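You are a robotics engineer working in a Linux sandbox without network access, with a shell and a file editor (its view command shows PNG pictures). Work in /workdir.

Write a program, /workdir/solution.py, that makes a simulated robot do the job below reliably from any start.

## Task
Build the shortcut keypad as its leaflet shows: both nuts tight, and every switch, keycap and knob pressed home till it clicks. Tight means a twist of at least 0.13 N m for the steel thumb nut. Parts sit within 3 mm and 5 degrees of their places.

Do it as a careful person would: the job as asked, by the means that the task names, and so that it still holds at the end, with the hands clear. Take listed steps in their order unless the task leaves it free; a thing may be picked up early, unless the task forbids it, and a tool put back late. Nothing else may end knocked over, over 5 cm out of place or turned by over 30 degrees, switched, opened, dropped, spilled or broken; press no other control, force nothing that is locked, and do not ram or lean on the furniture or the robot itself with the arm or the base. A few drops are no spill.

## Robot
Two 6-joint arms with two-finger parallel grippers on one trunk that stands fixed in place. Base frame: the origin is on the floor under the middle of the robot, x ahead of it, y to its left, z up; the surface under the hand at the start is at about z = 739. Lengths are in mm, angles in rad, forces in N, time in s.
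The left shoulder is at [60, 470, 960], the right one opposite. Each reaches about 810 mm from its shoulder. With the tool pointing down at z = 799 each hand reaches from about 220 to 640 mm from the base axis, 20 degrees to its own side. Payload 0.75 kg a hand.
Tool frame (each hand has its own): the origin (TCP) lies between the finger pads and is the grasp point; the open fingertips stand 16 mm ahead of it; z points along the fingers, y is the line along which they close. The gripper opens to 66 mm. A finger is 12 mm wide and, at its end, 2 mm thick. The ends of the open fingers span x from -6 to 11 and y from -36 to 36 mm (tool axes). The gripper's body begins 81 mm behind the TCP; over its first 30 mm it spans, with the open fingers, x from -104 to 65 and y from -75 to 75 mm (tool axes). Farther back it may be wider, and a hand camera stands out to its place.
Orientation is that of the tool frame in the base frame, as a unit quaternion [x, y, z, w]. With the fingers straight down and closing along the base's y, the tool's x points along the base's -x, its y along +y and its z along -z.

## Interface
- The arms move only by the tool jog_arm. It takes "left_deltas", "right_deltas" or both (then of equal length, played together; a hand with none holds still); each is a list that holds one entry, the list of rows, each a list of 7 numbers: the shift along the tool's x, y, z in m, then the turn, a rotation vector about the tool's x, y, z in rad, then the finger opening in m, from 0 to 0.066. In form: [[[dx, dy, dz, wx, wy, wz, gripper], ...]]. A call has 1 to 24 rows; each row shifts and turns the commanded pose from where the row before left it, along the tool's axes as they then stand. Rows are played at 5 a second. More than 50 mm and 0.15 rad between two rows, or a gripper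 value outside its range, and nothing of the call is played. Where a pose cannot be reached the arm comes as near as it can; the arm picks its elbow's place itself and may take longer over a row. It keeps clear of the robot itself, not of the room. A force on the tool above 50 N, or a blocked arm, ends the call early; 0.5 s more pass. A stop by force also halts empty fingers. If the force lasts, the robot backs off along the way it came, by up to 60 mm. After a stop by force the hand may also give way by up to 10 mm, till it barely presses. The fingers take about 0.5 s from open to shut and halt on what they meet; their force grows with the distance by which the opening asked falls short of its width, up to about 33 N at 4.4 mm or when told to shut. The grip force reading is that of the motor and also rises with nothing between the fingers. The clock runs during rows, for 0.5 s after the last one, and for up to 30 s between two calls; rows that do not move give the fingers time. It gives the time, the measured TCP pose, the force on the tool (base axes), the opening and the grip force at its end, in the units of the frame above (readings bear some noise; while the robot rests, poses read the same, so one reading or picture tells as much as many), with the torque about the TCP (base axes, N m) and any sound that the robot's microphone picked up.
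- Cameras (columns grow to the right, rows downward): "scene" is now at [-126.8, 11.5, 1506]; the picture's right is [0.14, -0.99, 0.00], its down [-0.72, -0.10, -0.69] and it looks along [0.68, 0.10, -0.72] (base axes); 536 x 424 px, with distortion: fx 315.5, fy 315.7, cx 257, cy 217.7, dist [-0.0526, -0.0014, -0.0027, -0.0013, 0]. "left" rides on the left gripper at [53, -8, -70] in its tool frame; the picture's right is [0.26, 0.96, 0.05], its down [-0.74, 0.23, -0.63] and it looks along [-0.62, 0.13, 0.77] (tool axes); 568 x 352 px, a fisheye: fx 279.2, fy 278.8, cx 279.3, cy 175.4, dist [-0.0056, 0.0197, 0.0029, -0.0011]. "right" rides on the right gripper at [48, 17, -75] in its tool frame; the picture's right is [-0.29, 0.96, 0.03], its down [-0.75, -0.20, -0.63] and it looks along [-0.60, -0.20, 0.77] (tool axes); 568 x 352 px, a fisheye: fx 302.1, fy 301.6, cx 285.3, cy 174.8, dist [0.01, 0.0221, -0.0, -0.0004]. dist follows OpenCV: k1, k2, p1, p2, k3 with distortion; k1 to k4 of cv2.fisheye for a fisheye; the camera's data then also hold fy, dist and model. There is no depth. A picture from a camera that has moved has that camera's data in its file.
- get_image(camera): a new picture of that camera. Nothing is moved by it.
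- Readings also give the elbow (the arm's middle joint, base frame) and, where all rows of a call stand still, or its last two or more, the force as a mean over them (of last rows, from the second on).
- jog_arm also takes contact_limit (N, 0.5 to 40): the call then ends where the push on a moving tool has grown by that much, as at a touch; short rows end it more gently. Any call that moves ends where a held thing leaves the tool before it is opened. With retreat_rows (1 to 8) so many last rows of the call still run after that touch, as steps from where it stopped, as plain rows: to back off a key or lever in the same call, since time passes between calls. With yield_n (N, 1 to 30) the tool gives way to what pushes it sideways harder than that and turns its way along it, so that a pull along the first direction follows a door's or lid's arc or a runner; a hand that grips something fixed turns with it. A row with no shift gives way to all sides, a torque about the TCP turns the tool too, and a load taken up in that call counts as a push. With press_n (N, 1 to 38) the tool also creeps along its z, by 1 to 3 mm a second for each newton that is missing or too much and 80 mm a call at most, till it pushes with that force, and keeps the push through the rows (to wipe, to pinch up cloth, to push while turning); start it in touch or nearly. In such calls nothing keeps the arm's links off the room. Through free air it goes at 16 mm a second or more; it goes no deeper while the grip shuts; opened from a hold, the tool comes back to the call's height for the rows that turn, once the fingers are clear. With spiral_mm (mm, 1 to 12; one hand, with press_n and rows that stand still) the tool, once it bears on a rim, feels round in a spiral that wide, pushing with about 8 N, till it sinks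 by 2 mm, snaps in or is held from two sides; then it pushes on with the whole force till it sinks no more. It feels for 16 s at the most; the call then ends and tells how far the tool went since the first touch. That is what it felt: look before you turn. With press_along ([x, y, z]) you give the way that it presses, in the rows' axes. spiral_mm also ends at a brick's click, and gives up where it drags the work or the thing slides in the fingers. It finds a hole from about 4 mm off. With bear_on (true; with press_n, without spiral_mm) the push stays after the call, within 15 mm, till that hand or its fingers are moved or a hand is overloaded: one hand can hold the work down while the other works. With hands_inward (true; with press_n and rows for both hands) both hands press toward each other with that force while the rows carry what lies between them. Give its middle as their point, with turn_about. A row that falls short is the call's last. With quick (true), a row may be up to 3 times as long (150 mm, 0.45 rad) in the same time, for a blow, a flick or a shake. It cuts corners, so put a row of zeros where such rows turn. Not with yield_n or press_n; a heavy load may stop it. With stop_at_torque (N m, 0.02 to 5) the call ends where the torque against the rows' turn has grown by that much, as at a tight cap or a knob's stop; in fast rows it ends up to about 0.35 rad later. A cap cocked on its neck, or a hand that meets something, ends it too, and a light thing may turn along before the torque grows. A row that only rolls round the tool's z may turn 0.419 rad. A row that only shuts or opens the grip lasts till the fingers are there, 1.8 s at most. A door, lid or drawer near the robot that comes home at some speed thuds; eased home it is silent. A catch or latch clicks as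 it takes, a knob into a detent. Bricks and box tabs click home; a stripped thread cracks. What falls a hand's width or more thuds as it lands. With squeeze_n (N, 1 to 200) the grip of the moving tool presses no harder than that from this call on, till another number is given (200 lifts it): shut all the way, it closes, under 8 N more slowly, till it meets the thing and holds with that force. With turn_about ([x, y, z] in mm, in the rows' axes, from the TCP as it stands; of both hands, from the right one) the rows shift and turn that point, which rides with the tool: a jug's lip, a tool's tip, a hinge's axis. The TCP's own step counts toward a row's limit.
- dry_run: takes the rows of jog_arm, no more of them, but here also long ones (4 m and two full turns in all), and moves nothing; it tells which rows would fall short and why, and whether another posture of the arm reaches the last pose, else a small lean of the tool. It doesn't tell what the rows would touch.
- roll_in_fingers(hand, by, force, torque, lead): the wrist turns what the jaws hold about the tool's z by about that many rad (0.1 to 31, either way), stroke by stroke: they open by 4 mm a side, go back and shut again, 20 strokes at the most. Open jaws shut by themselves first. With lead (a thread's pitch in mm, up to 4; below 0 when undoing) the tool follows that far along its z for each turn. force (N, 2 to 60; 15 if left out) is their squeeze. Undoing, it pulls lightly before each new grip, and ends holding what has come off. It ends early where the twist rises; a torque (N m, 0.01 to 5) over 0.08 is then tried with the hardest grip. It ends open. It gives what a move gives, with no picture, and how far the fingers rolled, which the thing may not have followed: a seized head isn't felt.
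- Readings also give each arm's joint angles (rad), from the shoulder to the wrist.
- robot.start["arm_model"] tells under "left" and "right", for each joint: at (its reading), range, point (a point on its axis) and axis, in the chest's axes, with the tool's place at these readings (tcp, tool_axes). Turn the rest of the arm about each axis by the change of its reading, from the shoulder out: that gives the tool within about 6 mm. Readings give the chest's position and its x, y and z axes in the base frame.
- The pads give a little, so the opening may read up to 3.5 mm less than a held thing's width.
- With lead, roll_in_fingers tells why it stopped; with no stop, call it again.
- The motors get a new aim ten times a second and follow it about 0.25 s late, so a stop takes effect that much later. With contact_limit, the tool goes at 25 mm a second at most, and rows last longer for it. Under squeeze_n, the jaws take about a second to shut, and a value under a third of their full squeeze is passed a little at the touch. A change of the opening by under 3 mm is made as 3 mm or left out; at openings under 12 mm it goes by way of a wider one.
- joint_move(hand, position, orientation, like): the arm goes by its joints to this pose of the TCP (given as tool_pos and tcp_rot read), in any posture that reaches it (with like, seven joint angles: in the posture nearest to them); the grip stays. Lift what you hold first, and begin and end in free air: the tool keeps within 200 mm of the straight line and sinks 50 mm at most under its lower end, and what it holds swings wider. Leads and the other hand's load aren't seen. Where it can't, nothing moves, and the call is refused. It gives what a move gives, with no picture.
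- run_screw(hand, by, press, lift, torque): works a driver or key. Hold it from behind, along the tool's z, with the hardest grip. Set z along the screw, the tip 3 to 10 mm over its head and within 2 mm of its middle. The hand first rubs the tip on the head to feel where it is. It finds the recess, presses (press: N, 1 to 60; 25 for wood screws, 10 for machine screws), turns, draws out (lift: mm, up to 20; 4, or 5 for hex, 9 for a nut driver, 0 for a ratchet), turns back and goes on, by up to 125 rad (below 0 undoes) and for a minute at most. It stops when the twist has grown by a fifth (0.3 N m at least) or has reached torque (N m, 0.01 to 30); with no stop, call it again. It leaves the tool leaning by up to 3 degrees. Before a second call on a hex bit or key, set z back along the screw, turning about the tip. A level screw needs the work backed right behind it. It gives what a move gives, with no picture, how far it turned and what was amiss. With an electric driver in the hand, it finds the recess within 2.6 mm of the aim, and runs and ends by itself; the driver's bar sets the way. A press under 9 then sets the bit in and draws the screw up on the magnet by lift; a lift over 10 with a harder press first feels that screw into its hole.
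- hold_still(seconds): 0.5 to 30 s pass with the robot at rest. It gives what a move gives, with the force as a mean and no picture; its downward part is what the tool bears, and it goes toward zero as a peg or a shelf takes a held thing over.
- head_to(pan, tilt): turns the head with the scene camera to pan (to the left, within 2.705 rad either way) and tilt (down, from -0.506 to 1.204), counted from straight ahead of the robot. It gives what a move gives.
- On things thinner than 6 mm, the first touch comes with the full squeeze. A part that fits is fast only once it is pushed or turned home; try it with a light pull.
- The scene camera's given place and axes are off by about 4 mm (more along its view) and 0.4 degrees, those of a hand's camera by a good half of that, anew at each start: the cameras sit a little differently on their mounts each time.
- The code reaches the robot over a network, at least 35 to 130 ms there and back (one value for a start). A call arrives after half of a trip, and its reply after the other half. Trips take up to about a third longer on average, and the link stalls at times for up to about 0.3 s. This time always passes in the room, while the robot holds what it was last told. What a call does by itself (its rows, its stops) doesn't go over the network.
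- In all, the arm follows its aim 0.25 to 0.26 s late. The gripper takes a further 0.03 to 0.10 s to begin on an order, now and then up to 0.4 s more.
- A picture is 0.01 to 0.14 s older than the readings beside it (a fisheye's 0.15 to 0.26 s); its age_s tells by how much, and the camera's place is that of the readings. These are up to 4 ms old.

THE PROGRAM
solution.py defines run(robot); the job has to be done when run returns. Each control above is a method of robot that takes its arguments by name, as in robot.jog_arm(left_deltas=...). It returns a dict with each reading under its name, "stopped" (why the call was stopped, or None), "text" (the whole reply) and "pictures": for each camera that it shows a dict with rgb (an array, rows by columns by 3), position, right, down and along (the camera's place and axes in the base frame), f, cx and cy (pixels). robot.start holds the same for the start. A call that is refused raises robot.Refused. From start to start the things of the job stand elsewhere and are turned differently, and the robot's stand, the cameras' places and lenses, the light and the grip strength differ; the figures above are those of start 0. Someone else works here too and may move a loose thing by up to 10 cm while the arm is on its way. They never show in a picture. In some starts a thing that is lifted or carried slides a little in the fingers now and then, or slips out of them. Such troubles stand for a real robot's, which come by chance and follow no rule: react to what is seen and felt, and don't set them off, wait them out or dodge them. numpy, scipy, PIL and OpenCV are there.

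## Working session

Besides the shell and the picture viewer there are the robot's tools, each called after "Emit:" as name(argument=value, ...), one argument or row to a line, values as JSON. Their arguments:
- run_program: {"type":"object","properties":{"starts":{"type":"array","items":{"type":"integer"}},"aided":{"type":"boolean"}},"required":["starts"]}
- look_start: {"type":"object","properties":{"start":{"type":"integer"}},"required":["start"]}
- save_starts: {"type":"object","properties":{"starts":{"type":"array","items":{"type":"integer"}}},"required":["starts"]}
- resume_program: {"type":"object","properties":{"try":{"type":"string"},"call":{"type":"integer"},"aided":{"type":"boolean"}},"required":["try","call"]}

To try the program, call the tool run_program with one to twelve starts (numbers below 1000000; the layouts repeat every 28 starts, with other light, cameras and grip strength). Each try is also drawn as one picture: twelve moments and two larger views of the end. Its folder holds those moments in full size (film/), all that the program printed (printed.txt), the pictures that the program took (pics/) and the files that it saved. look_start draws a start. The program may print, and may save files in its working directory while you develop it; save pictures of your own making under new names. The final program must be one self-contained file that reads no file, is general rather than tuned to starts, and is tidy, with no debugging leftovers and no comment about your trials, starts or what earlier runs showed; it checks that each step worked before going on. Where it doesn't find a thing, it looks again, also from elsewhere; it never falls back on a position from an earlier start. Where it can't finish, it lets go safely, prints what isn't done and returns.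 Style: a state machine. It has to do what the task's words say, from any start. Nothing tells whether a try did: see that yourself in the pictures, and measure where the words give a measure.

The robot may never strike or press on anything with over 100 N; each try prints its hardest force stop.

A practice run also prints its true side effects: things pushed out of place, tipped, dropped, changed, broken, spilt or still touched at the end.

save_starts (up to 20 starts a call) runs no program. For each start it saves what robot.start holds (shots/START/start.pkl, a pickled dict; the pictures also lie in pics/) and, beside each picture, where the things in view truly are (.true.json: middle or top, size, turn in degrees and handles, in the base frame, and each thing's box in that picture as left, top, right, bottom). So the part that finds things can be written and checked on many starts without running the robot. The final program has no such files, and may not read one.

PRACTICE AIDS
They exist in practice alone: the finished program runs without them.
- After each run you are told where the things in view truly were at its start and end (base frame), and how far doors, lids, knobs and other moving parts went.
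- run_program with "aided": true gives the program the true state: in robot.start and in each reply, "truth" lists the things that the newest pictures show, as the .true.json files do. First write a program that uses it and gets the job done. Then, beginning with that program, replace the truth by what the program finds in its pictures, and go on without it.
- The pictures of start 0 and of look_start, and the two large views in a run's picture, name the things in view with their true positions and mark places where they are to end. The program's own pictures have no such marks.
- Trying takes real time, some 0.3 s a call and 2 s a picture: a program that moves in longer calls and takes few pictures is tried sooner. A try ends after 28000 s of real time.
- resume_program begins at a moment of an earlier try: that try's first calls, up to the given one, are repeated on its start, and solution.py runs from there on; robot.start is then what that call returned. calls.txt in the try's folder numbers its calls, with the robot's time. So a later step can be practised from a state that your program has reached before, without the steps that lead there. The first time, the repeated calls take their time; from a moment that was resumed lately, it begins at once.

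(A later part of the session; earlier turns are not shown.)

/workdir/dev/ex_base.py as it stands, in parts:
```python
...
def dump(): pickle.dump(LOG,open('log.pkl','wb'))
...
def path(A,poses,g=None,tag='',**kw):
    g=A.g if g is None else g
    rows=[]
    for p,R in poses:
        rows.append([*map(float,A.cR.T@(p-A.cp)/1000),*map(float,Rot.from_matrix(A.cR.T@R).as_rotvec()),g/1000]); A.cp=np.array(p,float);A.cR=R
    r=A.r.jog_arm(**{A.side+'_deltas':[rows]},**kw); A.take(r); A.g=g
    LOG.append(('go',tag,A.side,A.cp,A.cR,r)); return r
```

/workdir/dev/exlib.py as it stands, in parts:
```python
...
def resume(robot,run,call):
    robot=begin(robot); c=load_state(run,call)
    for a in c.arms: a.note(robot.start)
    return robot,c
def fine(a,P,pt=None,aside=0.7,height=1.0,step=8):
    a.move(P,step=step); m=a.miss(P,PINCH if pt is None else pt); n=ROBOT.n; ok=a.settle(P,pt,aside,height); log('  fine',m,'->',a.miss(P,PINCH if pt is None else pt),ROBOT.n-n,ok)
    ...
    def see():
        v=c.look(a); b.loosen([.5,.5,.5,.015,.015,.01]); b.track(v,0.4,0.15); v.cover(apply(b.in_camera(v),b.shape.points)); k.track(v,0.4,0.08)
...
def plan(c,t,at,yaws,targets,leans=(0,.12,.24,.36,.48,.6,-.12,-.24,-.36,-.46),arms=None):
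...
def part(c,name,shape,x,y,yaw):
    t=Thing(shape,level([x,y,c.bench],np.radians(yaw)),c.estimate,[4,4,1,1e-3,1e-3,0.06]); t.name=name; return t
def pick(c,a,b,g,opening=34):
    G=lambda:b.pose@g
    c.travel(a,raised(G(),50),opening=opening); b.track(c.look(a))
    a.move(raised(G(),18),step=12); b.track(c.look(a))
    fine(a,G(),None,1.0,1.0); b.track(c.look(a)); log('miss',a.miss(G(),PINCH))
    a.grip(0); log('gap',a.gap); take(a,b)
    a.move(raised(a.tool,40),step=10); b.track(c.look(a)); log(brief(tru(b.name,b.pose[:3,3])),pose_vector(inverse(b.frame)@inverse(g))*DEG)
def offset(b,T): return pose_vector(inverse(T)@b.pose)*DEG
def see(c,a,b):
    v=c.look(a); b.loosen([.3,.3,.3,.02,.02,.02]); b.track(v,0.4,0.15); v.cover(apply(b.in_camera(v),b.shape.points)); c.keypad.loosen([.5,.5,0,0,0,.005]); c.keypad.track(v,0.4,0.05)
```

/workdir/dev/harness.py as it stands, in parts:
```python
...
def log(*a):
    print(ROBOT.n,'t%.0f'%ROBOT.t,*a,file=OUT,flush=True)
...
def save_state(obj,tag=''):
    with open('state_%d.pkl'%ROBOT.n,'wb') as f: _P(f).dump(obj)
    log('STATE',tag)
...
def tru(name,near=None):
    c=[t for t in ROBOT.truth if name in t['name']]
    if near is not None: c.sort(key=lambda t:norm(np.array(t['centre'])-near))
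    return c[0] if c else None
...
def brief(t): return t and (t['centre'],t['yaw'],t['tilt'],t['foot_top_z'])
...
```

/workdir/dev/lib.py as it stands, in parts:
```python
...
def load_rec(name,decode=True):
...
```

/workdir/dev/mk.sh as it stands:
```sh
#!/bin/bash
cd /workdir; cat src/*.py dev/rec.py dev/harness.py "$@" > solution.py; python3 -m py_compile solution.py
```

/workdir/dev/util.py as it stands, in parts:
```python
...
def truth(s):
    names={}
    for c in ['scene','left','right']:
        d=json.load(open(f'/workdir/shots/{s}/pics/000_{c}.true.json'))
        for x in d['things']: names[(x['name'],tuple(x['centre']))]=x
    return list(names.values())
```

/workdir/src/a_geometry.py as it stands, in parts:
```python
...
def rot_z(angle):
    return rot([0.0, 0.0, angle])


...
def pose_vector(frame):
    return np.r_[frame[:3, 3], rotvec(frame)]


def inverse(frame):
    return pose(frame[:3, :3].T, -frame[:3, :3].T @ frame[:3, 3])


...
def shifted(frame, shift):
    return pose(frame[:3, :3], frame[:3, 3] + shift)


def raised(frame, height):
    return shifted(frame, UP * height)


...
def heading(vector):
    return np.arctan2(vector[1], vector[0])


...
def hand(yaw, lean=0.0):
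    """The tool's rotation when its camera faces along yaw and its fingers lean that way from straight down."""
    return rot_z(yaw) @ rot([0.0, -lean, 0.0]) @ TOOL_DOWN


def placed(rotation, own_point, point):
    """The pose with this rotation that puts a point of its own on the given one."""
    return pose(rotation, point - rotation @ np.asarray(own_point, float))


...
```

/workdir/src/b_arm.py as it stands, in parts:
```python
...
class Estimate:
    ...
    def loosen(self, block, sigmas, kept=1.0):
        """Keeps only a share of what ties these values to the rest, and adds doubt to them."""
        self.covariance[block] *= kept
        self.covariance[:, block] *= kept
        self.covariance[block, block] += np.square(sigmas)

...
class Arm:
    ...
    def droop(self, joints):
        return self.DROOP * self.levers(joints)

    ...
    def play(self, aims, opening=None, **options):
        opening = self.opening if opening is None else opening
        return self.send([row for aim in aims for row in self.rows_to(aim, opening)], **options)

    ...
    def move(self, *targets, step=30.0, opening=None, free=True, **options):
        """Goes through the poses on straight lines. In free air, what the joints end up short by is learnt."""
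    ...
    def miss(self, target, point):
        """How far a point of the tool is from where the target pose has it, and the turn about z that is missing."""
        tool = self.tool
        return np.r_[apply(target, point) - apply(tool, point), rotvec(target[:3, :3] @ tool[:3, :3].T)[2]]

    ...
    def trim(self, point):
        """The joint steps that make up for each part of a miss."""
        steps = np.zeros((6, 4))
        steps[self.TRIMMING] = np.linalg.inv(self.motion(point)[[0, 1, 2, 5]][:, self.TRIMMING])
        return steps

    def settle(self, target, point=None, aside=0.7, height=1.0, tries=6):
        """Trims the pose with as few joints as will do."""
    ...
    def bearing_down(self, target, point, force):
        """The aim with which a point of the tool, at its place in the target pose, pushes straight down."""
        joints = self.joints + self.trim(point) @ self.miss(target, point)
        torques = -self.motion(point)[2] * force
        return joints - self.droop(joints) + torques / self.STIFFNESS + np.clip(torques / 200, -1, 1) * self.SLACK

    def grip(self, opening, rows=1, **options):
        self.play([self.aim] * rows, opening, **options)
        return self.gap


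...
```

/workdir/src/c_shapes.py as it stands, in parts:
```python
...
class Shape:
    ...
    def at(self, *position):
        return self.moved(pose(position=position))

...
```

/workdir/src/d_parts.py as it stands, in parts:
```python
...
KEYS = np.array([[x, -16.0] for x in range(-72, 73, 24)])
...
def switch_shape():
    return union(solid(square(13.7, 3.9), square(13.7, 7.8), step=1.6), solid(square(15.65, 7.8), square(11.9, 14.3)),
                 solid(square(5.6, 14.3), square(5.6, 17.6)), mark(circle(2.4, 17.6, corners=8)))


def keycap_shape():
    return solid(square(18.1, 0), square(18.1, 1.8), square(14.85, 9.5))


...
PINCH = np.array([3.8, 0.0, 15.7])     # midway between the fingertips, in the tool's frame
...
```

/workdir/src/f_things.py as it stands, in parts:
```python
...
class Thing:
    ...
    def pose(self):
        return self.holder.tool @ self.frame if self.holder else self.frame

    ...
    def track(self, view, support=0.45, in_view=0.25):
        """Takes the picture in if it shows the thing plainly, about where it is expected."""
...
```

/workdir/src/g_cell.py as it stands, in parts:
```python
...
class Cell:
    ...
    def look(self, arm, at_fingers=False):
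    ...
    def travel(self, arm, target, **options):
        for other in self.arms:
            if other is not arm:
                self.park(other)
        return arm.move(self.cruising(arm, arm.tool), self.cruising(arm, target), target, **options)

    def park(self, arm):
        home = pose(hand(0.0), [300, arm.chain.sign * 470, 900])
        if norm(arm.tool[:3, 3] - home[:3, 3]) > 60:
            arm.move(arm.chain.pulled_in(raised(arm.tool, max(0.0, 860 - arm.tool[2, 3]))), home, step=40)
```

View /workdir/tmp/m.png

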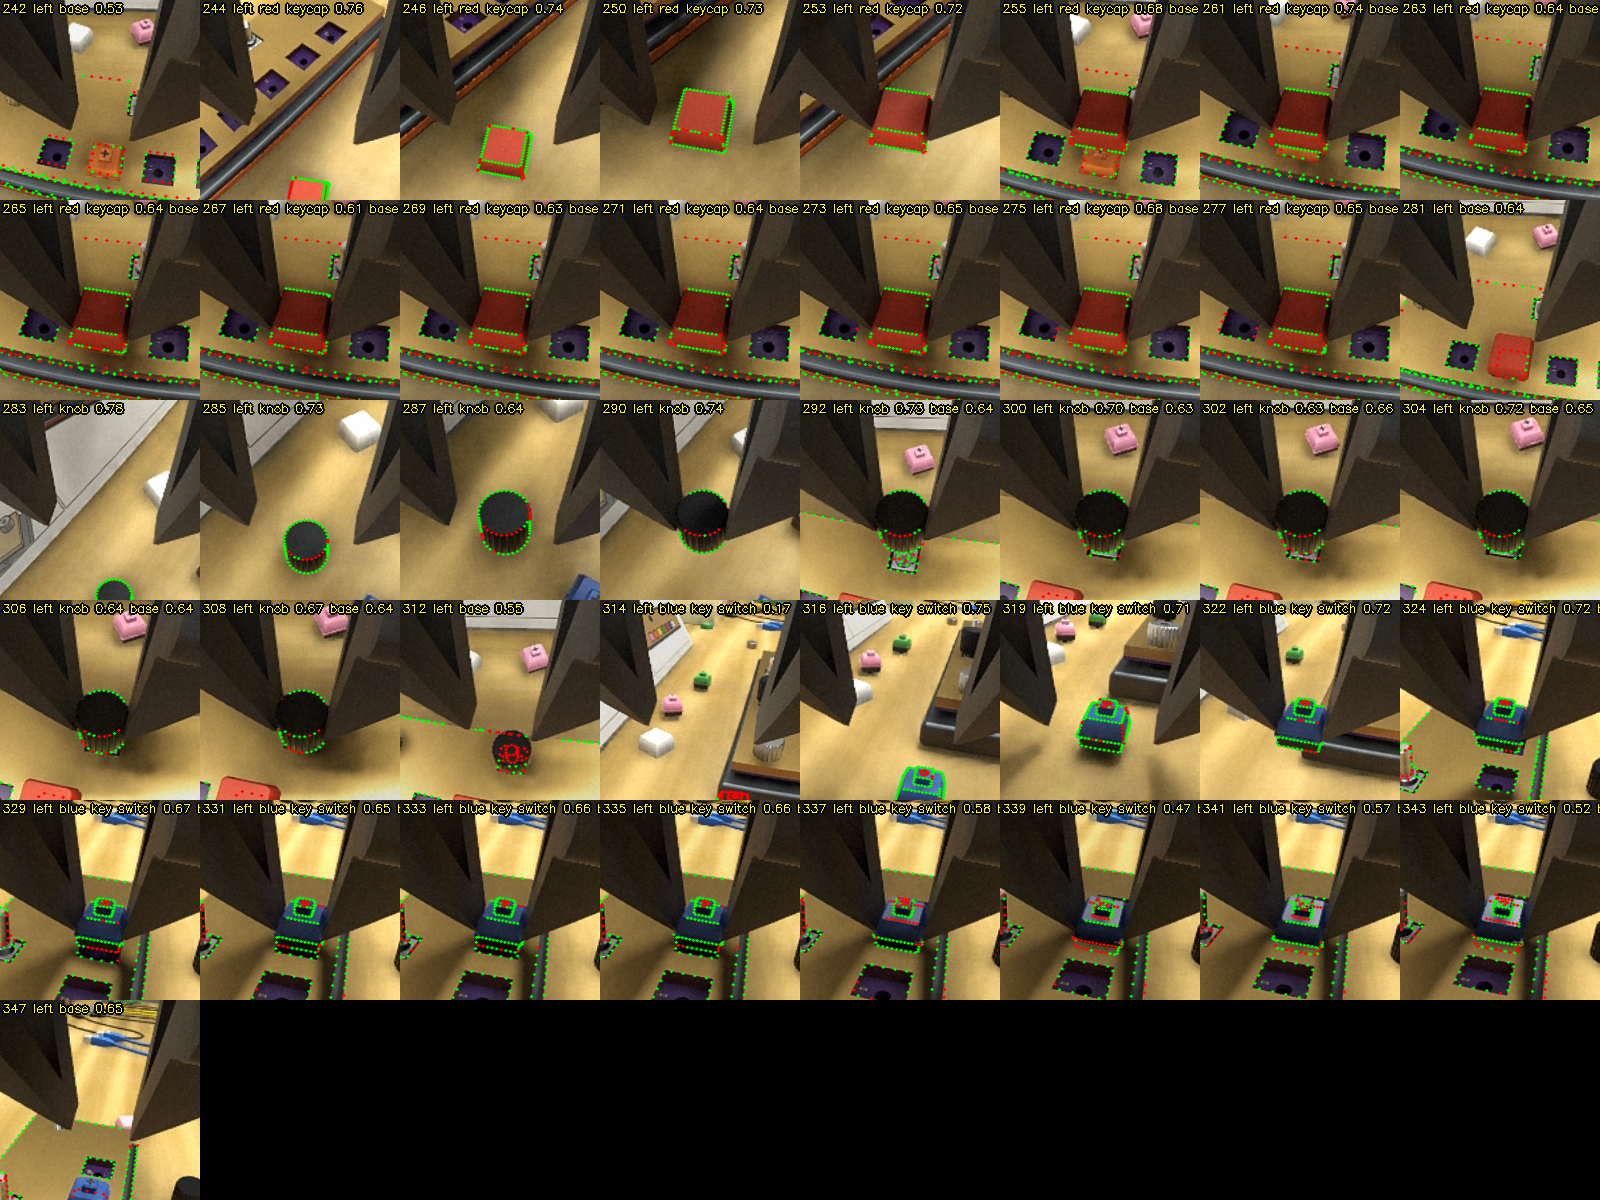

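```bash
cd /workdir
cat > dev/ex11.py <<'EOF'
def peck(a,S,pt,rim,rep,n=8):
    bias=np.zeros(3)
    for j in range(n):
        up=shifted(S(rim+3),bias); q=a.joints+a.trim(pt)@a.miss(up,pt)
        lift=q-a.droop(q)+np.clip((q-a.joints)/0.002,-1,1)*a.SLACK
        a.play([lift,lift]*(j>0)+[a.bearing_down(shifted(S(rim+h),bias),pt,f) for h,f in ((2,.5),(1,.5),(0,.5),(-1,.5),(-2,1),(-3,1),(-3,1))])
        m=a.miss(S(rim),pt); log('  peck',j,m,bias,a.force); bias[:2]+=0.6*m[:2]
    rep('pecked')
def fit_in(c,b,gz,xy,over,rim,leans,n=3,yaws=4):
    k=c.keypad
    a,g,i=plan(c,b,(0,0,gz),np.arange(4)*np.pi/2,[k.at(*xy,over)@pose(rot_z(j*np.pi/2)) for j in range(4)],leans)
    pick(c,a,b,g); save_state(c,b.name+' held')
    T=lambda h:k.at(*xy,h)@pose(rot_z(i*np.pi/2))
    S=lambda h:T(h)@inverse(b.frame)
    def rep(*s): see(c,a,b); log(*s,offset(b,T(0)),brief(tru(b.name,T(0)[:3,3])),brief(tru('base'))[:2],a.force,a.gap)
    c.travel(a,S(over+12)); rep()
    a.move(S(over),step=8); rep(); save_state(c,'over')
    peck(a,S,b.frame[:3,3],rim,rep)
    for f in (5,10,15,20,25,30):
        a.play([a.bearing_down(a.tool,b.frame[:3,3],f)]*2); h='heard' in a.reply['text']; log('press',f,a.miss(S(rim),b.frame[:3,3]))
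        if h: break
    a.play([a.bearing_down(a.tool,b.frame[:3,3],0)]*2)
    a.grip(a.gap+5); a.move(raised(a.tool,40),step=10); k.loosen([2,2,0,0,0,.02]); k.track(c.look(a)); log(brief(tru(b.name,T(0)[:3,3]))); save_state(c,'done')
def run(robot):
    robot,c=resume(robot,'031_start23',347)
    k=c.keypad; a,o=c.arms
    p=k.at(*KEYS[5],35.5)[:3,3]; P=placed(hand(heading(p-a.chain.shoulder),0.2),PINCH,p)
    c.travel(a,raised(P,6),opening=0); a.settle(raised(P,4),aside=1,height=2)
    for f in (3,8,15,20,25,30):
        a.play([a.bearing_down(P,PINCH,f)]*2); log(f,a.miss(P,PINCH),a.force)
        if a.reply.get('heard'): break
    a.play([a.bearing_down(P,PINCH,0)]*2); a.move(raised(a.tool,40),step=10); k.loosen([2,2,0,0,0,.02]); k.track(c.look(a))
    fit_in(c,part(c,'blue keycap',keycap_shape(),232,90,92),3,KEYS[5],39,34.4,(0.24,))
    fit_in(c,part(c,'red key switch',switch_shape(),518,255,-116),10,KEYS[4],25,21.5,(0.5,))
    fit_in(c,part(c,'green key switch',switch_shape(),507,-1,175),10,KEYS[3],25,21.5,(-0.36,))
EOF
dev/mk.sh dev/exlib.py dev/ex11.py
```

```text
(no output)
```

Emit:
resume_program(
  try="031_start23",
  call=347,
  aided=true,
)

```text
start 23: the program ran to its end; ended at 705 s after 123 calls; force stops 0; side effects: none; picture: runs/032_start23/film.png
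truly, at the start (base frame, mm): keypad base middle [439.0, 34.0, 740.0], turned -96.0 degrees; keypad circuit board middle [286.0, 196.0, 745.0], turned -91.0 degrees; switch plate middle [274.0, -90.0, 738.0], turned 86.0 degrees; steel thumb nut middle [465.0, -176.0, 730.0], turned 103.0 degrees; steel thumb nut middle [337.0, 6.0, 730.0], turned -118.0 degrees; orange key switch middle [344.0, 145.0, 734.0], turned -85.0 degrees; yellow key switch middle [565.0, 349.0, 734.0], turned -6.0 degrees; green key switch middle [507.0, -1.0, 734.0], turned 175.0 degrees; red key switch middle [518.0, 255.0, 734.0], turned -116.0 degrees; blue key switch middle [467.0, 182.0, 734.0], turned -90.0 degrees; white key switch middle [530.0, 328.0, 734.0], turned -31.0 degrees; pink keycap middle [394.0, -108.0, 730.0], turned 105.0 degrees; orange keycap middle [597.0, -216.0, 730.0], turned -142.0 degrees; yellow keycap middle [352.0, -275.0, 730.0], turned 172.0 degrees; green keycap middle [552.0, -283.0, 730.0], turned -28.0 degrees; red keycap middle [373.0, 38.0, 730.0], turned -64.0 degrees
truly, at the end (base frame, mm): keypad base middle [428.0, 35.0, 740.0], turned -94.0 degrees; keypad circuit board middle [428.0, 35.0, 753.0], turned -94.0 degrees; switch plate middle [428.0, 35.0, 747.0], turned -94.0 degrees; steel thumb nut middle [465.0, -176.0, 730.0], turned 103.0 degrees; steel thumb nut middle [446.0, 130.0, 754.0], turned -51.0 degrees; pink key switch middle [520.0, 59.0, 734.0], turned 24.0 degrees; green key switch middle [413.0, 36.0, 751.0], turned 176.0 degrees; red key switch middle [411.0, 13.0, 752.0], turned -94.0 degrees; blue key switch middle [410.0, -10.0, 751.0], turned -93.0 degrees; pink keycap middle [394.0, -108.0, 730.0], turned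 105.0 degrees; orange keycap middle [597.0, -216.0, 730.0], turned -142.0 degrees; yellow keycap middle [352.0, -275.0, 730.0], turned 172.0 degrees; green keycap middle [552.0, -283.0, 730.0], turned -28.0 degrees; red keycap middle [416.0, 82.0, 761.0], turned -4.0 degrees; blue keycap middle [232.0, 90.0, 730.0], turned 92.0 degrees; white keycap middle [517.0, 104.0, 730.0], turned 66.0 degrees
```

```bash
cd /workdir && cat runs/032_*/out.txt | grep -v "   fit "; tail -5 runs/032_*/printed.txt; python3 - <<'EOF'
import sys; sys.path.insert(0,'dev')
from util import *
for s in range(28):
    T=truth(s); b=[t for t in T if 'base' in t['name']]
    if not b: print(s,'?'); continue
    b=b[0]; c=np.array(b['centre'][:2]); y=np.radians(b['yaw']); ex=np.array([np.cos(y),np.sin(y)]); ey=np.array([-ex[1],ex[0]]); k=b['size'][0]/236
    st=sorted([c+k*(x*ex+12*ey) for x in (-100,100)],key=lambda p:-p[1])
    d=lambda p:[int(np.hypot(p[0]-60,p[1]-q)) for q in (470,-470)]
    print(s,c,b['yaw'],'Lstud',d(st[0]),'Rstud',d(st[1]),'mid',d(c),[(t['name'].split()[-1],t['centre'][:2],t['yaw']) for t in T if 'board' in t['name'] or 'plate' in t['name']])
EOF
```

```text
350 t539 3 [ 0.17  0.67 -1.62  0.  ] [ 3.7 -3.9 11.8]
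351 t540 8 [ 0.59  0.28 -1.22  0.  ] [  8.  -10.8  13.2]
352 t541 15 [ 1.12 -0.3  -0.83  0.  ] [  9.4 -11.7  15.3]
353 t542    >> heard: snap
353 t542 20 [ 2.24 -1.44  0.32  0.  ] [  9.1 -13.3  21.2]
356 t545 plan [(np.float64(0.2521788090316891), 'right', np.float64(4.71238898038469), 0.24, 3), (np.float64(0.25217880903168916), 'right', np.float64(0.0), 0.24, 2)]
361 t558    >> right hand out of reach, approached as far as the arm can: row 5 (row 5: the arm would meet the robot's body; short by 3.0 mm and 0.0 rad)
363 t559    >> right hand out of reach, approached as far as the arm can: row 3 (row 3: the arm would meet the robot's body; short by 7.0 mm and 0.0 rad)
364 t560    >> right hand out of reach, approached as far as the arm can: row 1 (row 1: the arm would meet the robot's body; short by 14.0 mm and 0.035 rad)
365 t560    >> right hand out of reach, approached as far as the arm can: row 1 (row 1: the arm would meet the robot's body; short by 17.0 mm and 0.017 rad)
366 t561    >> right hand out of reach, approached as far as the arm can: row 1 (row 1: the arm would meet the robot's body; short by 17.0 mm and 0.017 rad)
367 t562    >> right hand out of reach, approached as far as the arm can: row 1 (row 1: the arm would meet the robot's body; short by 16.0 mm and 0.017 rad)
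368 t563    >> right hand out of reach, approached as far as the arm can: row 1 (row 1: the arm would meet the robot's body; short by 17.0 mm and 0.017 rad)
369 t564    >> right hand out of reach, approached as far as the arm can: row 1 (row 1: the arm would meet the robot's body; short by 16.0 mm and 0.017 rad)
369 t564   fine [ -7.32  -9.13 -38.97   0.01] -> [ -7.22  -9.12 -38.97   0.01] 6 False
370 t564 miss [ -7.34  -9.59 -38.87   0.  ]
371 t564 gap 0.0
373 t567 ([232.0, 90.0, 730.0], 92.0, 0, [725.0, 734.0]) [ 8.74 -8.28 38.9  -1.66 -2.48 -0.17]
373 t567 STATE blue keycap held
375 t571 [-2.6  -4.04 71.09 -1.59  1.12 -0.5 ] ([232.0, 90.0, 730.0], 92.0, 0, [725.0, 734.0]) ([429.0, 35.0, 740.0], -95.0) [-7.2 -8.5  0.6] 0.0
377 t573 [-2.77 -3.48 53.78 -1.13  0.98 -0.23] ([232.0, 90.0, 730.0], 92.0, 0, [725.0, 734.0]) ([429.0, 35.0, 740.0], -95.0) [-0.5 -0.1  3.3] 0.0
377 t573 STATE over
378 t575   peck 0 [ 0.03  0.67 -4.83 -0.  ] [0. 0. 0.] [-0.5  0.1  2.9]
379 t577   peck 1 [-1.17  0.72 -2.29  0.  ] [0.02 0.4  0.  ] [-2.  -2.2  1.1]
380 t580   peck 2 [-0.26 -0.5  -2.41  0.  ] [-0.68  0.84  0.  ] [1.7 2.5 2.1]
381 t582   peck 3 [ 1.7   0.48 -0.77 -0.  ] [-0.84  0.53  0.  ] [1.3 1.7 1.7]
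382 t584   peck 4 [-0.93 -0.68 -3.05  0.01] [0.18 0.82 0.  ] [3.6 3.5 2.6]
383 t587   peck 5 [ 1.07  0.93 -0.98  0.  ] [-0.37  0.41  0.  ] [ 1.3 -0.3  2. ]
384 t589   peck 6 [-1.68 -1.35 -4.29  0.01] [0.27 0.97 0.  ] [3.1 3.  3.2]
385 t592   peck 7 [-0.63 -0.33 -3.73  0.  ] [-0.74  0.16  0.  ] [2.6 4.3 2. ]
386 t592 pecked [-0.02 -0.33 36.92 -0.98  0.86 -0.01] ([232.0, 90.0, 730.0], 92.0, 0, [725.0, 734.0]) ([429.0, 35.0, 740.0], -95.0) [2.6 4.3 2. ] 0.0
387 t593 press 5 [ 2.78  4.67 -1.33 -0.  ]
388 t594 press 10 [ 8.4  13.89  7.26 -0.  ]
389 t595 press 15 [16.59 26.03 21.56 -0.01]
390 t596 press 20 [27.2  41.95 42.29 -0.02]
391 t597 press 25 [34.05 53.33 58.01 -0.02]
392 t598 press 30 [30.59 66.3  71.15 -0.01]
396 t602 ([232.0, 90.0, 730.0], 92.0, 0, [725.0, 734.0])
396 t602 STATE done
396 t602 plan [(np.float64(0.5171626314125777), 'left', np.float64(0.0), 0.5, 0), (np.float64(0.5171626314125777), 'left', np.float64(3.141592653589793), 0.5, 2)]
408 t621   fine [-2.52  1.24 -6.54  0.01] -> [-2.16  1.04 -6.46  0.01] 6 False
409 t621 miss [-1.65  1.31 -6.46  0.01]
410 t622 gap 4.1
412 t624 ([511.0, 257.0, 747.0], -114.0, 5, [738.0, 756.0]) [ 0.1  -0.47  6.28 -0.58  2.09 -0.38]
412 t624 STATE red key switch held
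414 t628 [ 2.11  8.72 28.12 -1.23  0.24  0.73] ([421.0, 9.0, 761.0], -93.0, 3, [752.0, 771.0]) ([429.0, 35.0, 740.0], -95.0) [ 4.  -1.7  2.6] 4.1
416 t629 [ 3.21  8.7  24.87 -0.87 -0.13  1.46] ([420.0, 8.0, 758.0], -92.0, 3, [749.0, 767.0]) ([429.0, 35.0, 740.0], -95.0) [ 9.6 -7.4  0.6] 4.1
416 t629 STATE over
417 t631   peck 0 [-2.46  1.74 -0.45 -0.02] [0. 0. 0.] [-7.9  8.5 13.5]
418 t634   peck 1 [ 0.53 -0.63  2.93 -0.01] [-1.48  1.04  0.  ] [-2.7  5.1 10.2]
419 t636   peck 2 [ 0.74 -0.64  2.89 -0.01] [-1.16  0.66  0.  ] [-4.4  6.5 11.4]
420 t638   peck 3 [-1.13  1.48 -0.59 -0.02] [-0.71  0.28  0.  ] [-8.3  8.  12.6]
421 t641   peck 4 [ 0.26  0.52  2.64 -0.01] [-1.39  1.17  0.  ] [-0.3  0.8 11. ]
422 t643   peck 5 [ 0.49 -0.45  2.64 -0.01] [-1.23  1.48  0.  ] [-2.   2.  10.8]
423 t645    >> stopped in row 3 (left hand): the held thing left the tool; the commanded pose is now the measured one
423 t645   peck 6 [ 0.57 -2.04  0.93 -0.02] [-0.94  1.21  0.  ] [-2.9  3.6  0.4]
424 t647   peck 7 [ 0.5   0.53 -0.52  0.  ] [-0.59 -0.02  0.  ] [ 2.1 -2.7  1.3]
425 t647 pecked [-0.24 -0.42 21.18 -8.28  2.57 -0.11] ([412.0, 11.0, 752.0], -94.0, 0, [743.0, 761.0]) ([429.0, 33.0, 740.0], -94.0) [ 2.1 -2.7  1.3] 0.0
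426 t649 press 5 [ 0.84 -1.13  0.85  0.  ]
427 t650 press 10 [ 0.73 -1.05  1.06  0.01]
428 t651 press 15 [ 0.98 -1.91  1.13  0.01]
429 t652 press 20 [ 0.9  -1.98  1.44  0.01]
430 t653 press 25 [ 0.94 -2.33  1.84  0.01]
431 t654 press 30 [ 1.05 -2.24  2.05  0.01]
435 t658 ([412.0, 11.0, 752.0], -95.0, 0, [743.0, 761.0])
435 t658 STATE done
435 t658 plan [(np.float64(0.40389698748564135), 'left', np.float64(0.0), -0.36, 3), (np.float64(0.4058227910611808), 'left', np.float64(0.0), -0.36, 2)]
445 t671   fine [-1.33  3.72 -7.46  0.  ] -> [ 0.16 -0.18 -0.96 -0.  ] 5 True
446 t671 miss [ 0.17 -0.11 -0.59 -0.  ]
447 t672 gap 13.9
449 t674 ([506.0, 0.0, 766.0], 175.0, 1, [757.0, 775.0]) [-0.24 -0.48  1.31 -0.58  1.69  0.48]
449 t674 STATE green key switch held
451 t677 [ 0.8  -0.48 35.7   0.16 -1.26  0.08] ([413.0, 35.0, 771.0], 176.0, 1, [762.0, 780.0]) ([429.0, 33.0, 740.0], -94.0) [-0.2 -0.6  2.7] 13.7
453 t678 [ 0.23  0.08 24.34  0.3  -0.84  0.43] ([414.0, 34.0, 760.0], 176.0, 0, [751.0, 769.0]) ([429.0, 33.0, 740.0], -94.0) [-0.5  0.9  2.2] 13.7
453 t678 STATE over
454 t681   peck 0 [ 0.96 -0.86  3.99  0.  ] [0. 0. 0.] [-3.9  6.9  4.9]
455 t683   peck 1 [ 0.77 -0.82  3.91 -0.  ] [ 0.57 -0.51  0.  ] [-0.6 -1.   3.4]
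456 t685   peck 2 [ 0.39 -0.62  3.84 -0.  ] [ 1.04 -1.01  0.  ] [-1.3  0.7  5.2]
457 t688   peck 3 [-0.07 -0.32  3.96 -0.01] [ 1.27 -1.38  0.  ] [-1.7  2.4  3.8]
458 t690   peck 4 [-0.24 -0.13  4.06 -0.  ] [ 1.23 -1.57  0.  ] [ 0.  -1.7  4. ]
459 t692   peck 5 [-0.05  0.02  3.87 -0.  ] [ 1.08 -1.64  0.  ] [-0.1 -0.4  3.1]
460 t695   peck 6 [-0.01  0.05  3.99 -0.  ] [ 1.06 -1.63  0.  ] [ 0.7 -1.5  3.6]
461 t697   peck 7 [ 0.08  0.05  3.89 -0.  ] [ 1.05 -1.6   0.  ] [0.5 0.6 2.7]
462 t697 pecked [ 0.94  0.45 15.92  0.58 -0.47  0.12] ([414.0, 34.0, 752.0], 176.0, 1, [743.0, 761.0]) ([429.0, 33.0, 740.0], -94.0) [0.5 0.6 2.7] 13.7
463 t698 press 5 [ 0.78  0.17  4.94 -0.01]
464 t699 press 10 [ 1.31 -0.53  4.97 -0.  ]
465 t700 press 15 [ 1.48 -0.46  5.26 -0.  ]
466 t701    >> heard: snap
466 t701 press 20 [ 2.13 -1.51  6.56 -0.  ]
470 t705 ([413.0, 36.0, 751.0], 176.0, 0, [742.0, 760.0])
470 t705 STATE done
0 [575. 106.] -76.0 Lstud [570, 839] Rstud [712, 733] mid [630, 772] [('board', [401.0, -58.0], -91.0), ('plate', [367.0, 244.0], -75.0)]
1 [494.  -1.] -85.0 Lstud [574, 716] Rstud [727, 587] mid [640, 638] [('board', [346.0, 177.0], -64.0), ('plate', [314.0, -190.0], 76.0)]
2 [531.  34.] -92.0 Lstud [593, 771] Rstud [716, 629] mid [641, 689] [('board', [365.0, 137.0], -90.0), ('plate', [425.0, -112.0], -91.0)]
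3 [469. -45.] 96.0 Lstud [573, 646] Rstud [733, 524] mid [657, 589] [('board', [330.0, 227.0], -82.0), ('plate', [315.0, -3.0], 90.0)]
4 [475. -86.] -95.0 Lstud [632, 648] Rstud [776, 506] mid [693, 565] [('board', [287.0, -186.0], 77.0), ('plate', [338.0, 82.0], -93.0)]
5 [502.  78.] -74.0 Lstud [517, 773] Rstud [681, 662] mid [590, 704] [('board', [366.0, -99.0], 100.0), ('plate', [313.0, 185.0], -81.0)]
6 [459. -68.] -91.0 Lstud [603, 647] Rstud [755, 509] mid [669, 566] [('board', [278.0, 200.0], 102.0), ('plate', [339.0, -151.0], -90.0)]
7 [434. -18.] -67.0 Lstud [529, 643] Rstud [707, 560] mid [614, 586] [('board', [581.0, 357.0], -174.0), ('plate', [320.0, -108.0], 92.0)]
8 [493. 134.] -88.0 Lstud [500, 830] Rstud [624, 675] mid [548, 743] [('board', [318.0, 273.0], 92.0), ('plate', [331.0, -36.0], 91.0)]
9 [474.  52.] 91.0 Lstud [516, 734] Rstud [652, 589] mid [588, 666] [('board', [282.0, 250.0], -92.0), ('plate', [339.0, -83.0], -73.0)]
10 [490.  88.] -79.0 Lstud [508, 781] Rstud [662, 653] mid [575, 704] [('board', [296.0, 234.0], -90.0), ('plate', [323.0, -42.0], 89.0)]
11 [ 559. -103.] 97.0 Lstud [672, 663] Rstud [837, 566] mid [759, 619] [('board', [364.0, -204.0], 93.0), ('plate', [488.0, 87.0], 28.0)]
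12 [455.  37.] -86.0 Lstud [524, 721] Rstud [667, 585] mid [586, 642] [('board', [310.0, 190.0], -94.0), ('plate', [322.0, -120.0], -85.0)]
13 [466. -12.] -110.0 Lstud [598, 709] Rstud [694, 526] mid [630, 612] [('board', [331.0, 137.0], 73.0), ('plate', [304.0, -106.0], 80.0)]
14 [488. -34.] -100.0 Lstud [613, 699] Rstud [735, 540] mid [661, 610] [('board', [287.0, 191.0], 90.0), ('plate', [350.0, -152.0], 91.0)]
15 [467.  90.] -86.0 Lstud [500, 774] Rstud [636, 630] mid [556, 692] [('board', [370.0, 309.0], -103.0), ('plate', [315.0, 32.0], -99.0)]
16 [ 470. -113.] -110.0 Lstud [672, 634] Rstud [780, 468] mid [712, 543] [('board', [346.0, 30.0], -100.0), ('plate', [272.0, -226.0], 77.0)]
17 [443.  78.] -109.0 Lstud [522, 768] Rstud [609, 577] mid [548, 668] [('board', [372.0, 270.0], 111.0), ('plate', [313.0, -68.0], 86.0)]
18 [519.  73.] -72.0 Lstud [532, 776] Rstud [698, 675] mid [606, 711] [('board', [304.0, 138.0], 104.0), ('plate', [369.0, -116.0], -82.0)]
19 [562. -29.] -103.0 Lstud [671, 757] Rstud [774, 598] mid [707, 668] [('board', [392.0, 176.0], 66.0), ('plate', [319.0, -103.0], 74.0)]
20 [508.   8.] -85.0 Lstud [581, 729] Rstud [726, 605] mid [643, 655] [('board', [382.0, -96.0], 86.0), ('plate', [337.0, 189.0], -91.0)]
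21 [493. -58.] -85.0 Lstud [613, 670] Rstud [770, 552] mid [682, 597] [('board', [329.0, -165.0], -83.0), ('plate', [324.0, 99.0], 88.0)]
22 [479. 108.] -82.0 Lstud [493, 795] Rstud [637, 655] mid [553, 713] [('board', [291.0, 258.0], 97.0), ('plate', [324.0, -34.0], -85.0)]
23 [439.  34.] -96.0 Lstud [526, 719] Rstud [654, 557] mid [577, 630] [('board', [286.0, 196.0], -91.0), ('plate', [274.0, -90.0], 86.0)]
24 [ 392. -114.] -97.0 Lstud [604, 574] Rstud [758, 420] mid [671, 486] [('board', [265.0, -226.0], 91.0), ('plate', [294.0, 129.0], 89.0)]
25 [554.  31.] -88.0 Lstud [609, 777] Rstud [735, 652] mid [660, 703] [('board', [396.0, 149.0], -96.0), ('plate', [371.0, -95.0], 88.0)]
26 [459.  48.] 110.0 Lstud [486, 702] Rstud [668, 596] mid [580, 653] [('board', [367.0, -110.0], -78.0), ('plate', [301.0, 243.0], 98.0)]
27 [487. -23.] -90.0 Lstud [593, 695] Rstud [731, 563] mid [652, 618] [('board', [311.0, 101.0], -81.0), ('plate', [335.0, -146.0], 85.0)]
```

```bash
cd /workdir && python3 dev/show.py '032_*' 3 0.9 358-370 397-412 436-446; python3 - <<'EOF'
import sys; sys.path.insert(0,'dev')
from lib import *
for n,kw,r in load_rec('032_*',False):
    if n=='jog_arm' and (397<=r['n']<=411 or 436<=r['n']<=447): print(r['n'],r['left_tool_pos'],r['left_contact_force'],r['left_torque'],r['left_joint angles'])
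EOF
```

```text
[360, 362, 370, 399, 401, 409, 412, 437, 439, 446]
397 [315.1, 461.2, 903.9] [7.2, -0.9, -1.0] [-0.02, -0.12, 0.03] [-0.016, -0.239, 0.0, 2.382, 0.08, 0.918, 0.01]
398 [534.6, 251.6, 805.2] [-9.5, 2.7, 2.0] [0.08, -0.03, -0.02] [0.232, 0.796, 0.0, 1.304, 0.609, 1.138, -1.993]
400 [532.6, 258.1, 784.5] [1.9, -1.8, 13.7] [0.1, -1.56, 0.09] [0.22, 0.808, 0.0, 1.361, 0.635, 1.059, -2.087]
402 [529.7, 260.6, 761.2] [-8.3, 2.7, 14.8] [-0.18, -1.98, 0.57] [0.222, 0.85, 0.0, 1.365, 0.634, 1.03, -2.077]
403 [529.7, 260.7, 761.1] [-14.6, 5.5, 18.1] [-0.18, -2.15, 0.52] [0.222, 0.85, 0.0, 1.365, 0.632, 1.03, -2.077]
404 [529.6, 260.7, 761.0] [-21.2, 5.0, 18.9] [-0.13, -2.27, 0.53] [0.222, 0.85, 0.0, 1.365, 0.632, 1.03, -2.077]
405 [529.6, 260.7, 761.0] [-21.3, 5.3, 19.8] [-0.05, -2.18, 0.35] [0.222, 0.85, 0.0, 1.365, 0.632, 1.03, -2.079]
406 [529.5, 260.6, 761.1] [-25.8, 7.1, 22.2] [-0.2, -2.91, 0.79] [0.222, 0.852, 0.0, 1.361, 0.632, 1.033, -2.075]
407 [529.8, 260.7, 760.8] [-19.3, 5.5, 25.2] [-0.31, -3.0, 0.63] [0.222, 0.852, 0.0, 1.361, 0.628, 1.031, -2.073]
408 [529.3, 260.5, 761.1] [-24.9, 6.3, 24.7] [-0.02, -3.12, 0.64] [0.223, 0.852, 0.0, 1.358, 0.623, 1.037, -2.061]
410 [529.2, 260.7, 761.2] [-20.6, 5.8, 24.8] [0.0, -3.07, 0.64] [0.223, 0.852, 0.0, 1.358, 0.623, 1.037, -2.059]
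411 [521.2, 262.6, 775.7] [4.4, -1.3, -5.9] [-0.05, -0.18, 0.1] [0.223, 0.824, 0.0, 1.36, 0.597, 1.1, -1.963]
436 [501.1, -17.9, 811.7] [4.1, -5.1, 3.9] [0.13, 0.18, 0.06] [0.887, 1.1, 0.0, 0.627, -0.194, 1.082, -2.218]
438 [494.6, -9.0, 770.4] [-12.6, 16.2, 2.1] [-0.14, -0.15, -0.06] [0.89, 1.122, 0.0, 0.716, -0.218, 1.002, -2.173]
440 [496.0, -11.1, 757.3] [-1.9, 2.7, 2.6] [0.18, 0.1, -0.01] [0.89, 1.147, 0.0, 0.714, -0.218, 0.967, -2.171]
441 [495.7, -8.9, 753.6] [0.6, -1.5, 2.5] [0.07, 0.07, 0.03] [0.89, 1.152, 0.0, 0.712, -0.225, 0.972, -2.162]
442 [494.9, -9.0, 751.6] [4.8, -5.7, 1.2] [0.16, 0.05, 0.06] [0.89, 1.154, 0.0, 0.717, -0.222, 0.967, -2.168]
443 [493.3, -6.2, 748.4] [-12.9, 15.8, 2.6] [-0.26, -0.05, -0.05] [0.89, 1.159, 0.0, 0.716, -0.222, 0.979, -2.168]
444 [496.4, -9.5, 750.7] [10.2, -13.2, -2.7] [0.19, 0.07, 0.06] [0.89, 1.159, 0.0, 0.71, -0.229, 0.963, -2.162]
445 [494.5, -7.6, 750.5] [-2.9, 4.0, 1.7] [0.03, -0.05, 0.0] [0.89, 1.159, 0.0, 0.709, -0.225, 0.981, -2.164]
447 [494.5, -7.5, 750.5] [-5.4, 7.1, 4.2] [0.07, 0.07, 0.08] [0.89, 1.159, 0.0, 0.709, -0.225, 0.981, -2.166]
```

View /workdir/tmp/m.png

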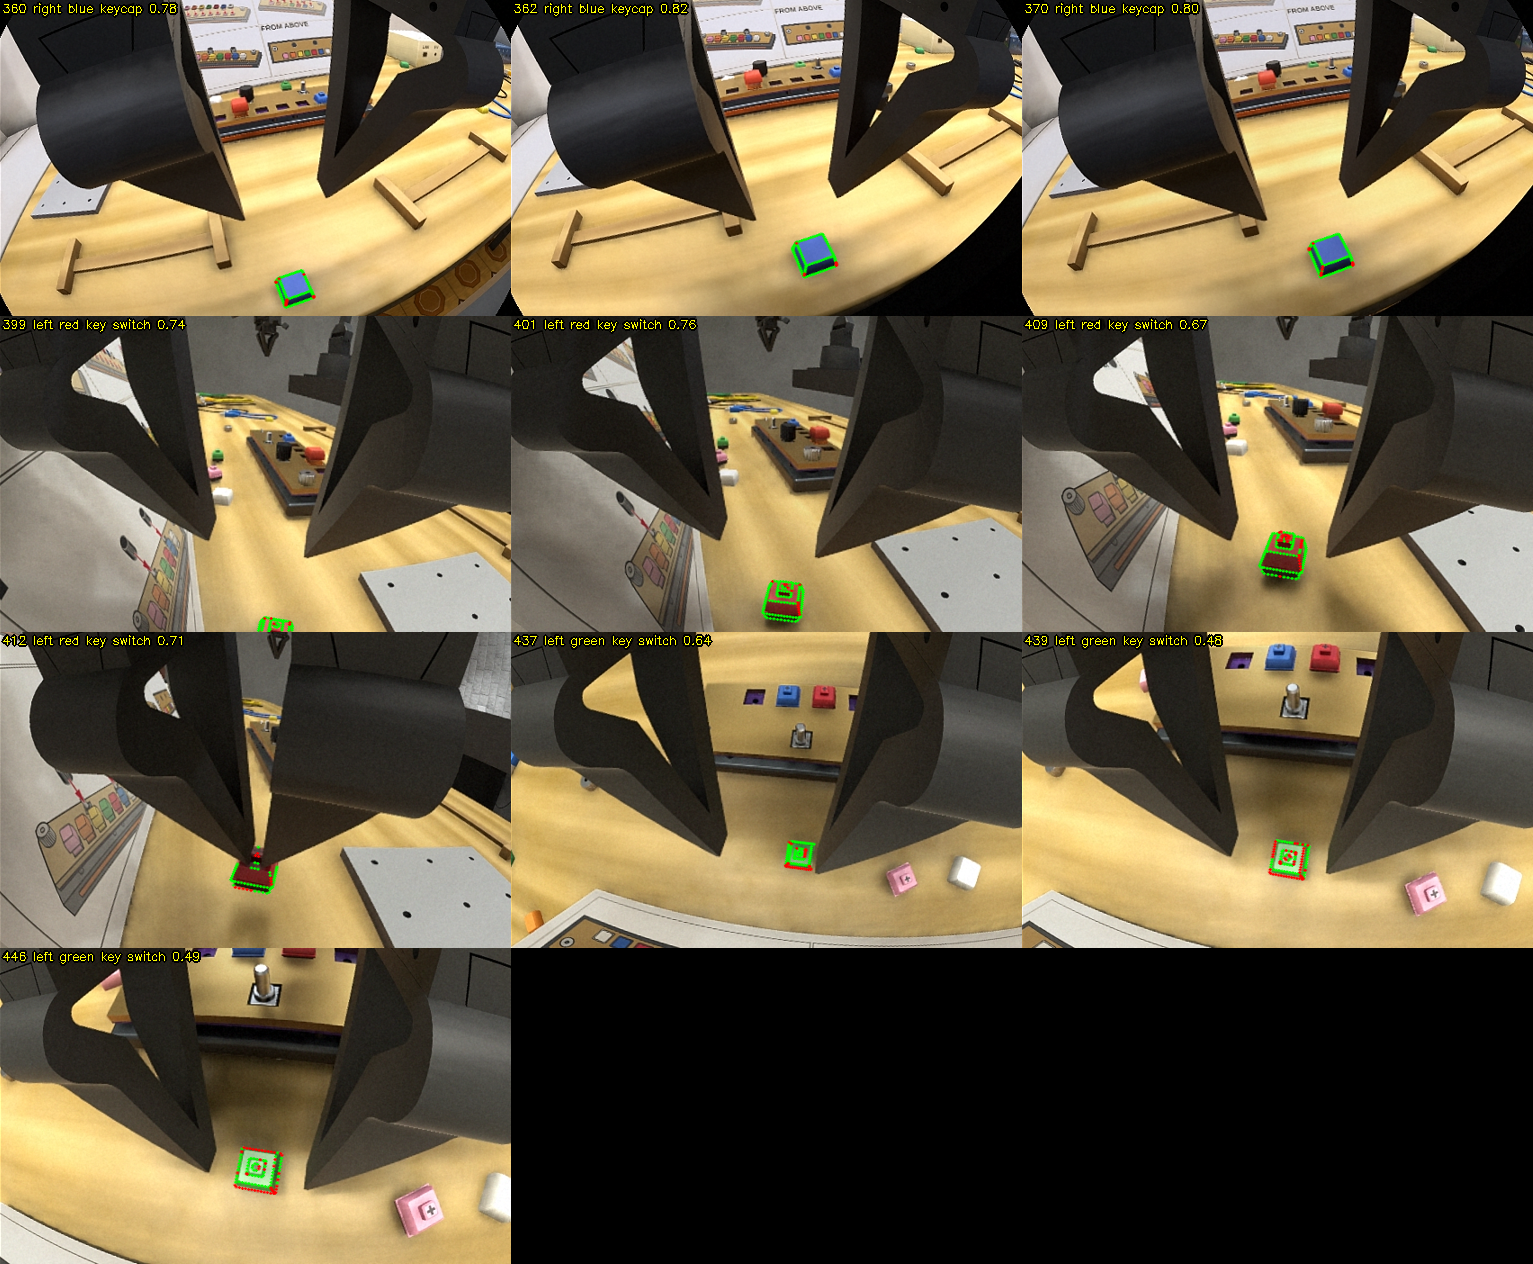

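```bash
cd /workdir
python3 - <<'EOF'
s=open('dev/ex11.py').read()
s=s[:s.index('def run(')].replace("n=8","n=3").replace("for j in range(4)],leans)","for j in range(4)],leans,c.arms[:1])")
s+='''
def dry(a,P):
    st=pose_vector(inverse(a.command)@P); r=ROBOT.r.dry_run(**{a.side+'_deltas':[[[*(st[:3]/1000).tolist(),*st[3:].tolist(),0.03]]]}); ROBOT.n+=1; return r
def run(robot):
    robot,c=resume(robot,'032_start23',470)
    k=c.keypad; a,o=c.arms
    fit_in(c,part(c,'blue keycap',keycap_shape(),232,90,92),3,KEYS[5],39,34.4,(0,0.12,-0.12))
    g=placed(hand(0,0.12),PINCH,np.array([-75,0,20.5])*k.scale)
    pick2=lambda:k.pose@g
    c.travel(a,raised(pick2(),30),opening=66); k.track(c.look(a)); fine(a,pick2()); a.grip(0); log(a.gap)
    a.move(shifted(a.tool,[35,125,0]),step=8,free=False); a.grip(66); a.move(raised(a.tool,60),step=10); c.look(a); log(brief(tru('base')))
    c.park(a)
    a.move(pose(hand(-np.pi/2,1.1),[400,60,980]))
    for yaw in (0,np.pi/2,2.6):
        o.move(pose(hand(yaw),[400,-130,880])); v=c.look(a); pickle.dump((v.camera,o.tool),open('dbg/%d.pkl'%robot.n,'wb'))
    c.park(o); a.move(pose(hand(0),[350,150,850]))
    for y in (0,200):
      for yaw in (0,-1.57,-3.0):
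        for x in (180,220,260):
            r=dry(a,pose(hand(yaw),[x,y,745])); log(y,yaw,x,r['text'][:260].replace('\\n',' | '))
    log(r)
'''
open('dev/ex11.py','w').write(s)
EOF
dev/mk.sh dev/exlib.py dev/ex11.py
```

```text
(no output)
```

Emit:
resume_program(
  try="032_start23",
  call=470,
  aided=true,
)

```text
start 23: the program ran to its end; ended at 805 s after 75 calls; force stops 0; side effects: none; picture: runs/033_start23/film.png
truly, at the start (base frame, mm): keypad base middle [439.0, 34.0, 740.0], turned -96.0 degrees; keypad circuit board middle [286.0, 196.0, 745.0], turned -91.0 degrees; switch plate middle [274.0, -90.0, 738.0], turned 86.0 degrees; steel thumb nut middle [465.0, -176.0, 730.0], turned 103.0 degrees; steel thumb nut middle [337.0, 6.0, 730.0], turned -118.0 degrees; orange key switch middle [344.0, 145.0, 734.0], turned -85.0 degrees; yellow key switch middle [565.0, 349.0, 734.0], turned -6.0 degrees; green key switch middle [507.0, -1.0, 734.0], turned 175.0 degrees; red key switch middle [518.0, 255.0, 734.0], turned -116.0 degrees; blue key switch middle [467.0, 182.0, 734.0], turned -90.0 degrees; white key switch middle [530.0, 328.0, 734.0], turned -31.0 degrees; pink keycap middle [394.0, -108.0, 730.0], turned 105.0 degrees; orange keycap middle [597.0, -216.0, 730.0], turned -142.0 degrees; yellow keycap middle [352.0, -275.0, 730.0], turned 172.0 degrees; green keycap middle [552.0, -283.0, 730.0], turned -28.0 degrees; red keycap middle [373.0, 38.0, 730.0], turned -64.0 degrees
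truly, at the end (base frame, mm): keypad base middle [466.0, 155.0, 740.0], turned -96.0 degrees; keypad circuit board middle [465.0, 155.0, 753.0], turned -97.0 degrees; switch plate middle [465.0, 155.0, 747.0], turned -97.0 degrees; steel thumb nut middle [465.0, -176.0, 730.0], turned 103.0 degrees; pink key switch middle [520.0, 59.0, 734.0], turned 24.0 degrees; pink keycap middle [394.0, -108.0, 730.0], turned 105.0 degrees; orange keycap middle [597.0, -216.0, 730.0], turned -142.0 degrees; yellow keycap middle [352.0, -275.0, 730.0], turned 172.0 degrees; green keycap middle [552.0, -283.0, 730.0], turned -28.0 degrees; red keycap middle [456.0, 203.0, 761.0], turned -7.0 degrees; blue keycap middle [232.0, 90.0, 730.0], turned 92.0 degrees; black knob middle [237.0, 55.0, 733.0], turned -34.0 degrees; board rest middle [284.0, 193.0, 730.0], turned -89.0 degrees; power lead middle [429.0, -429.0, 727.0]; switch rack middle [400.0, 318.0, 728.0], turned -80.0 degrees; blue network plug middle [423.0, -363.0, 731.0], turned -106.0 degrees
```

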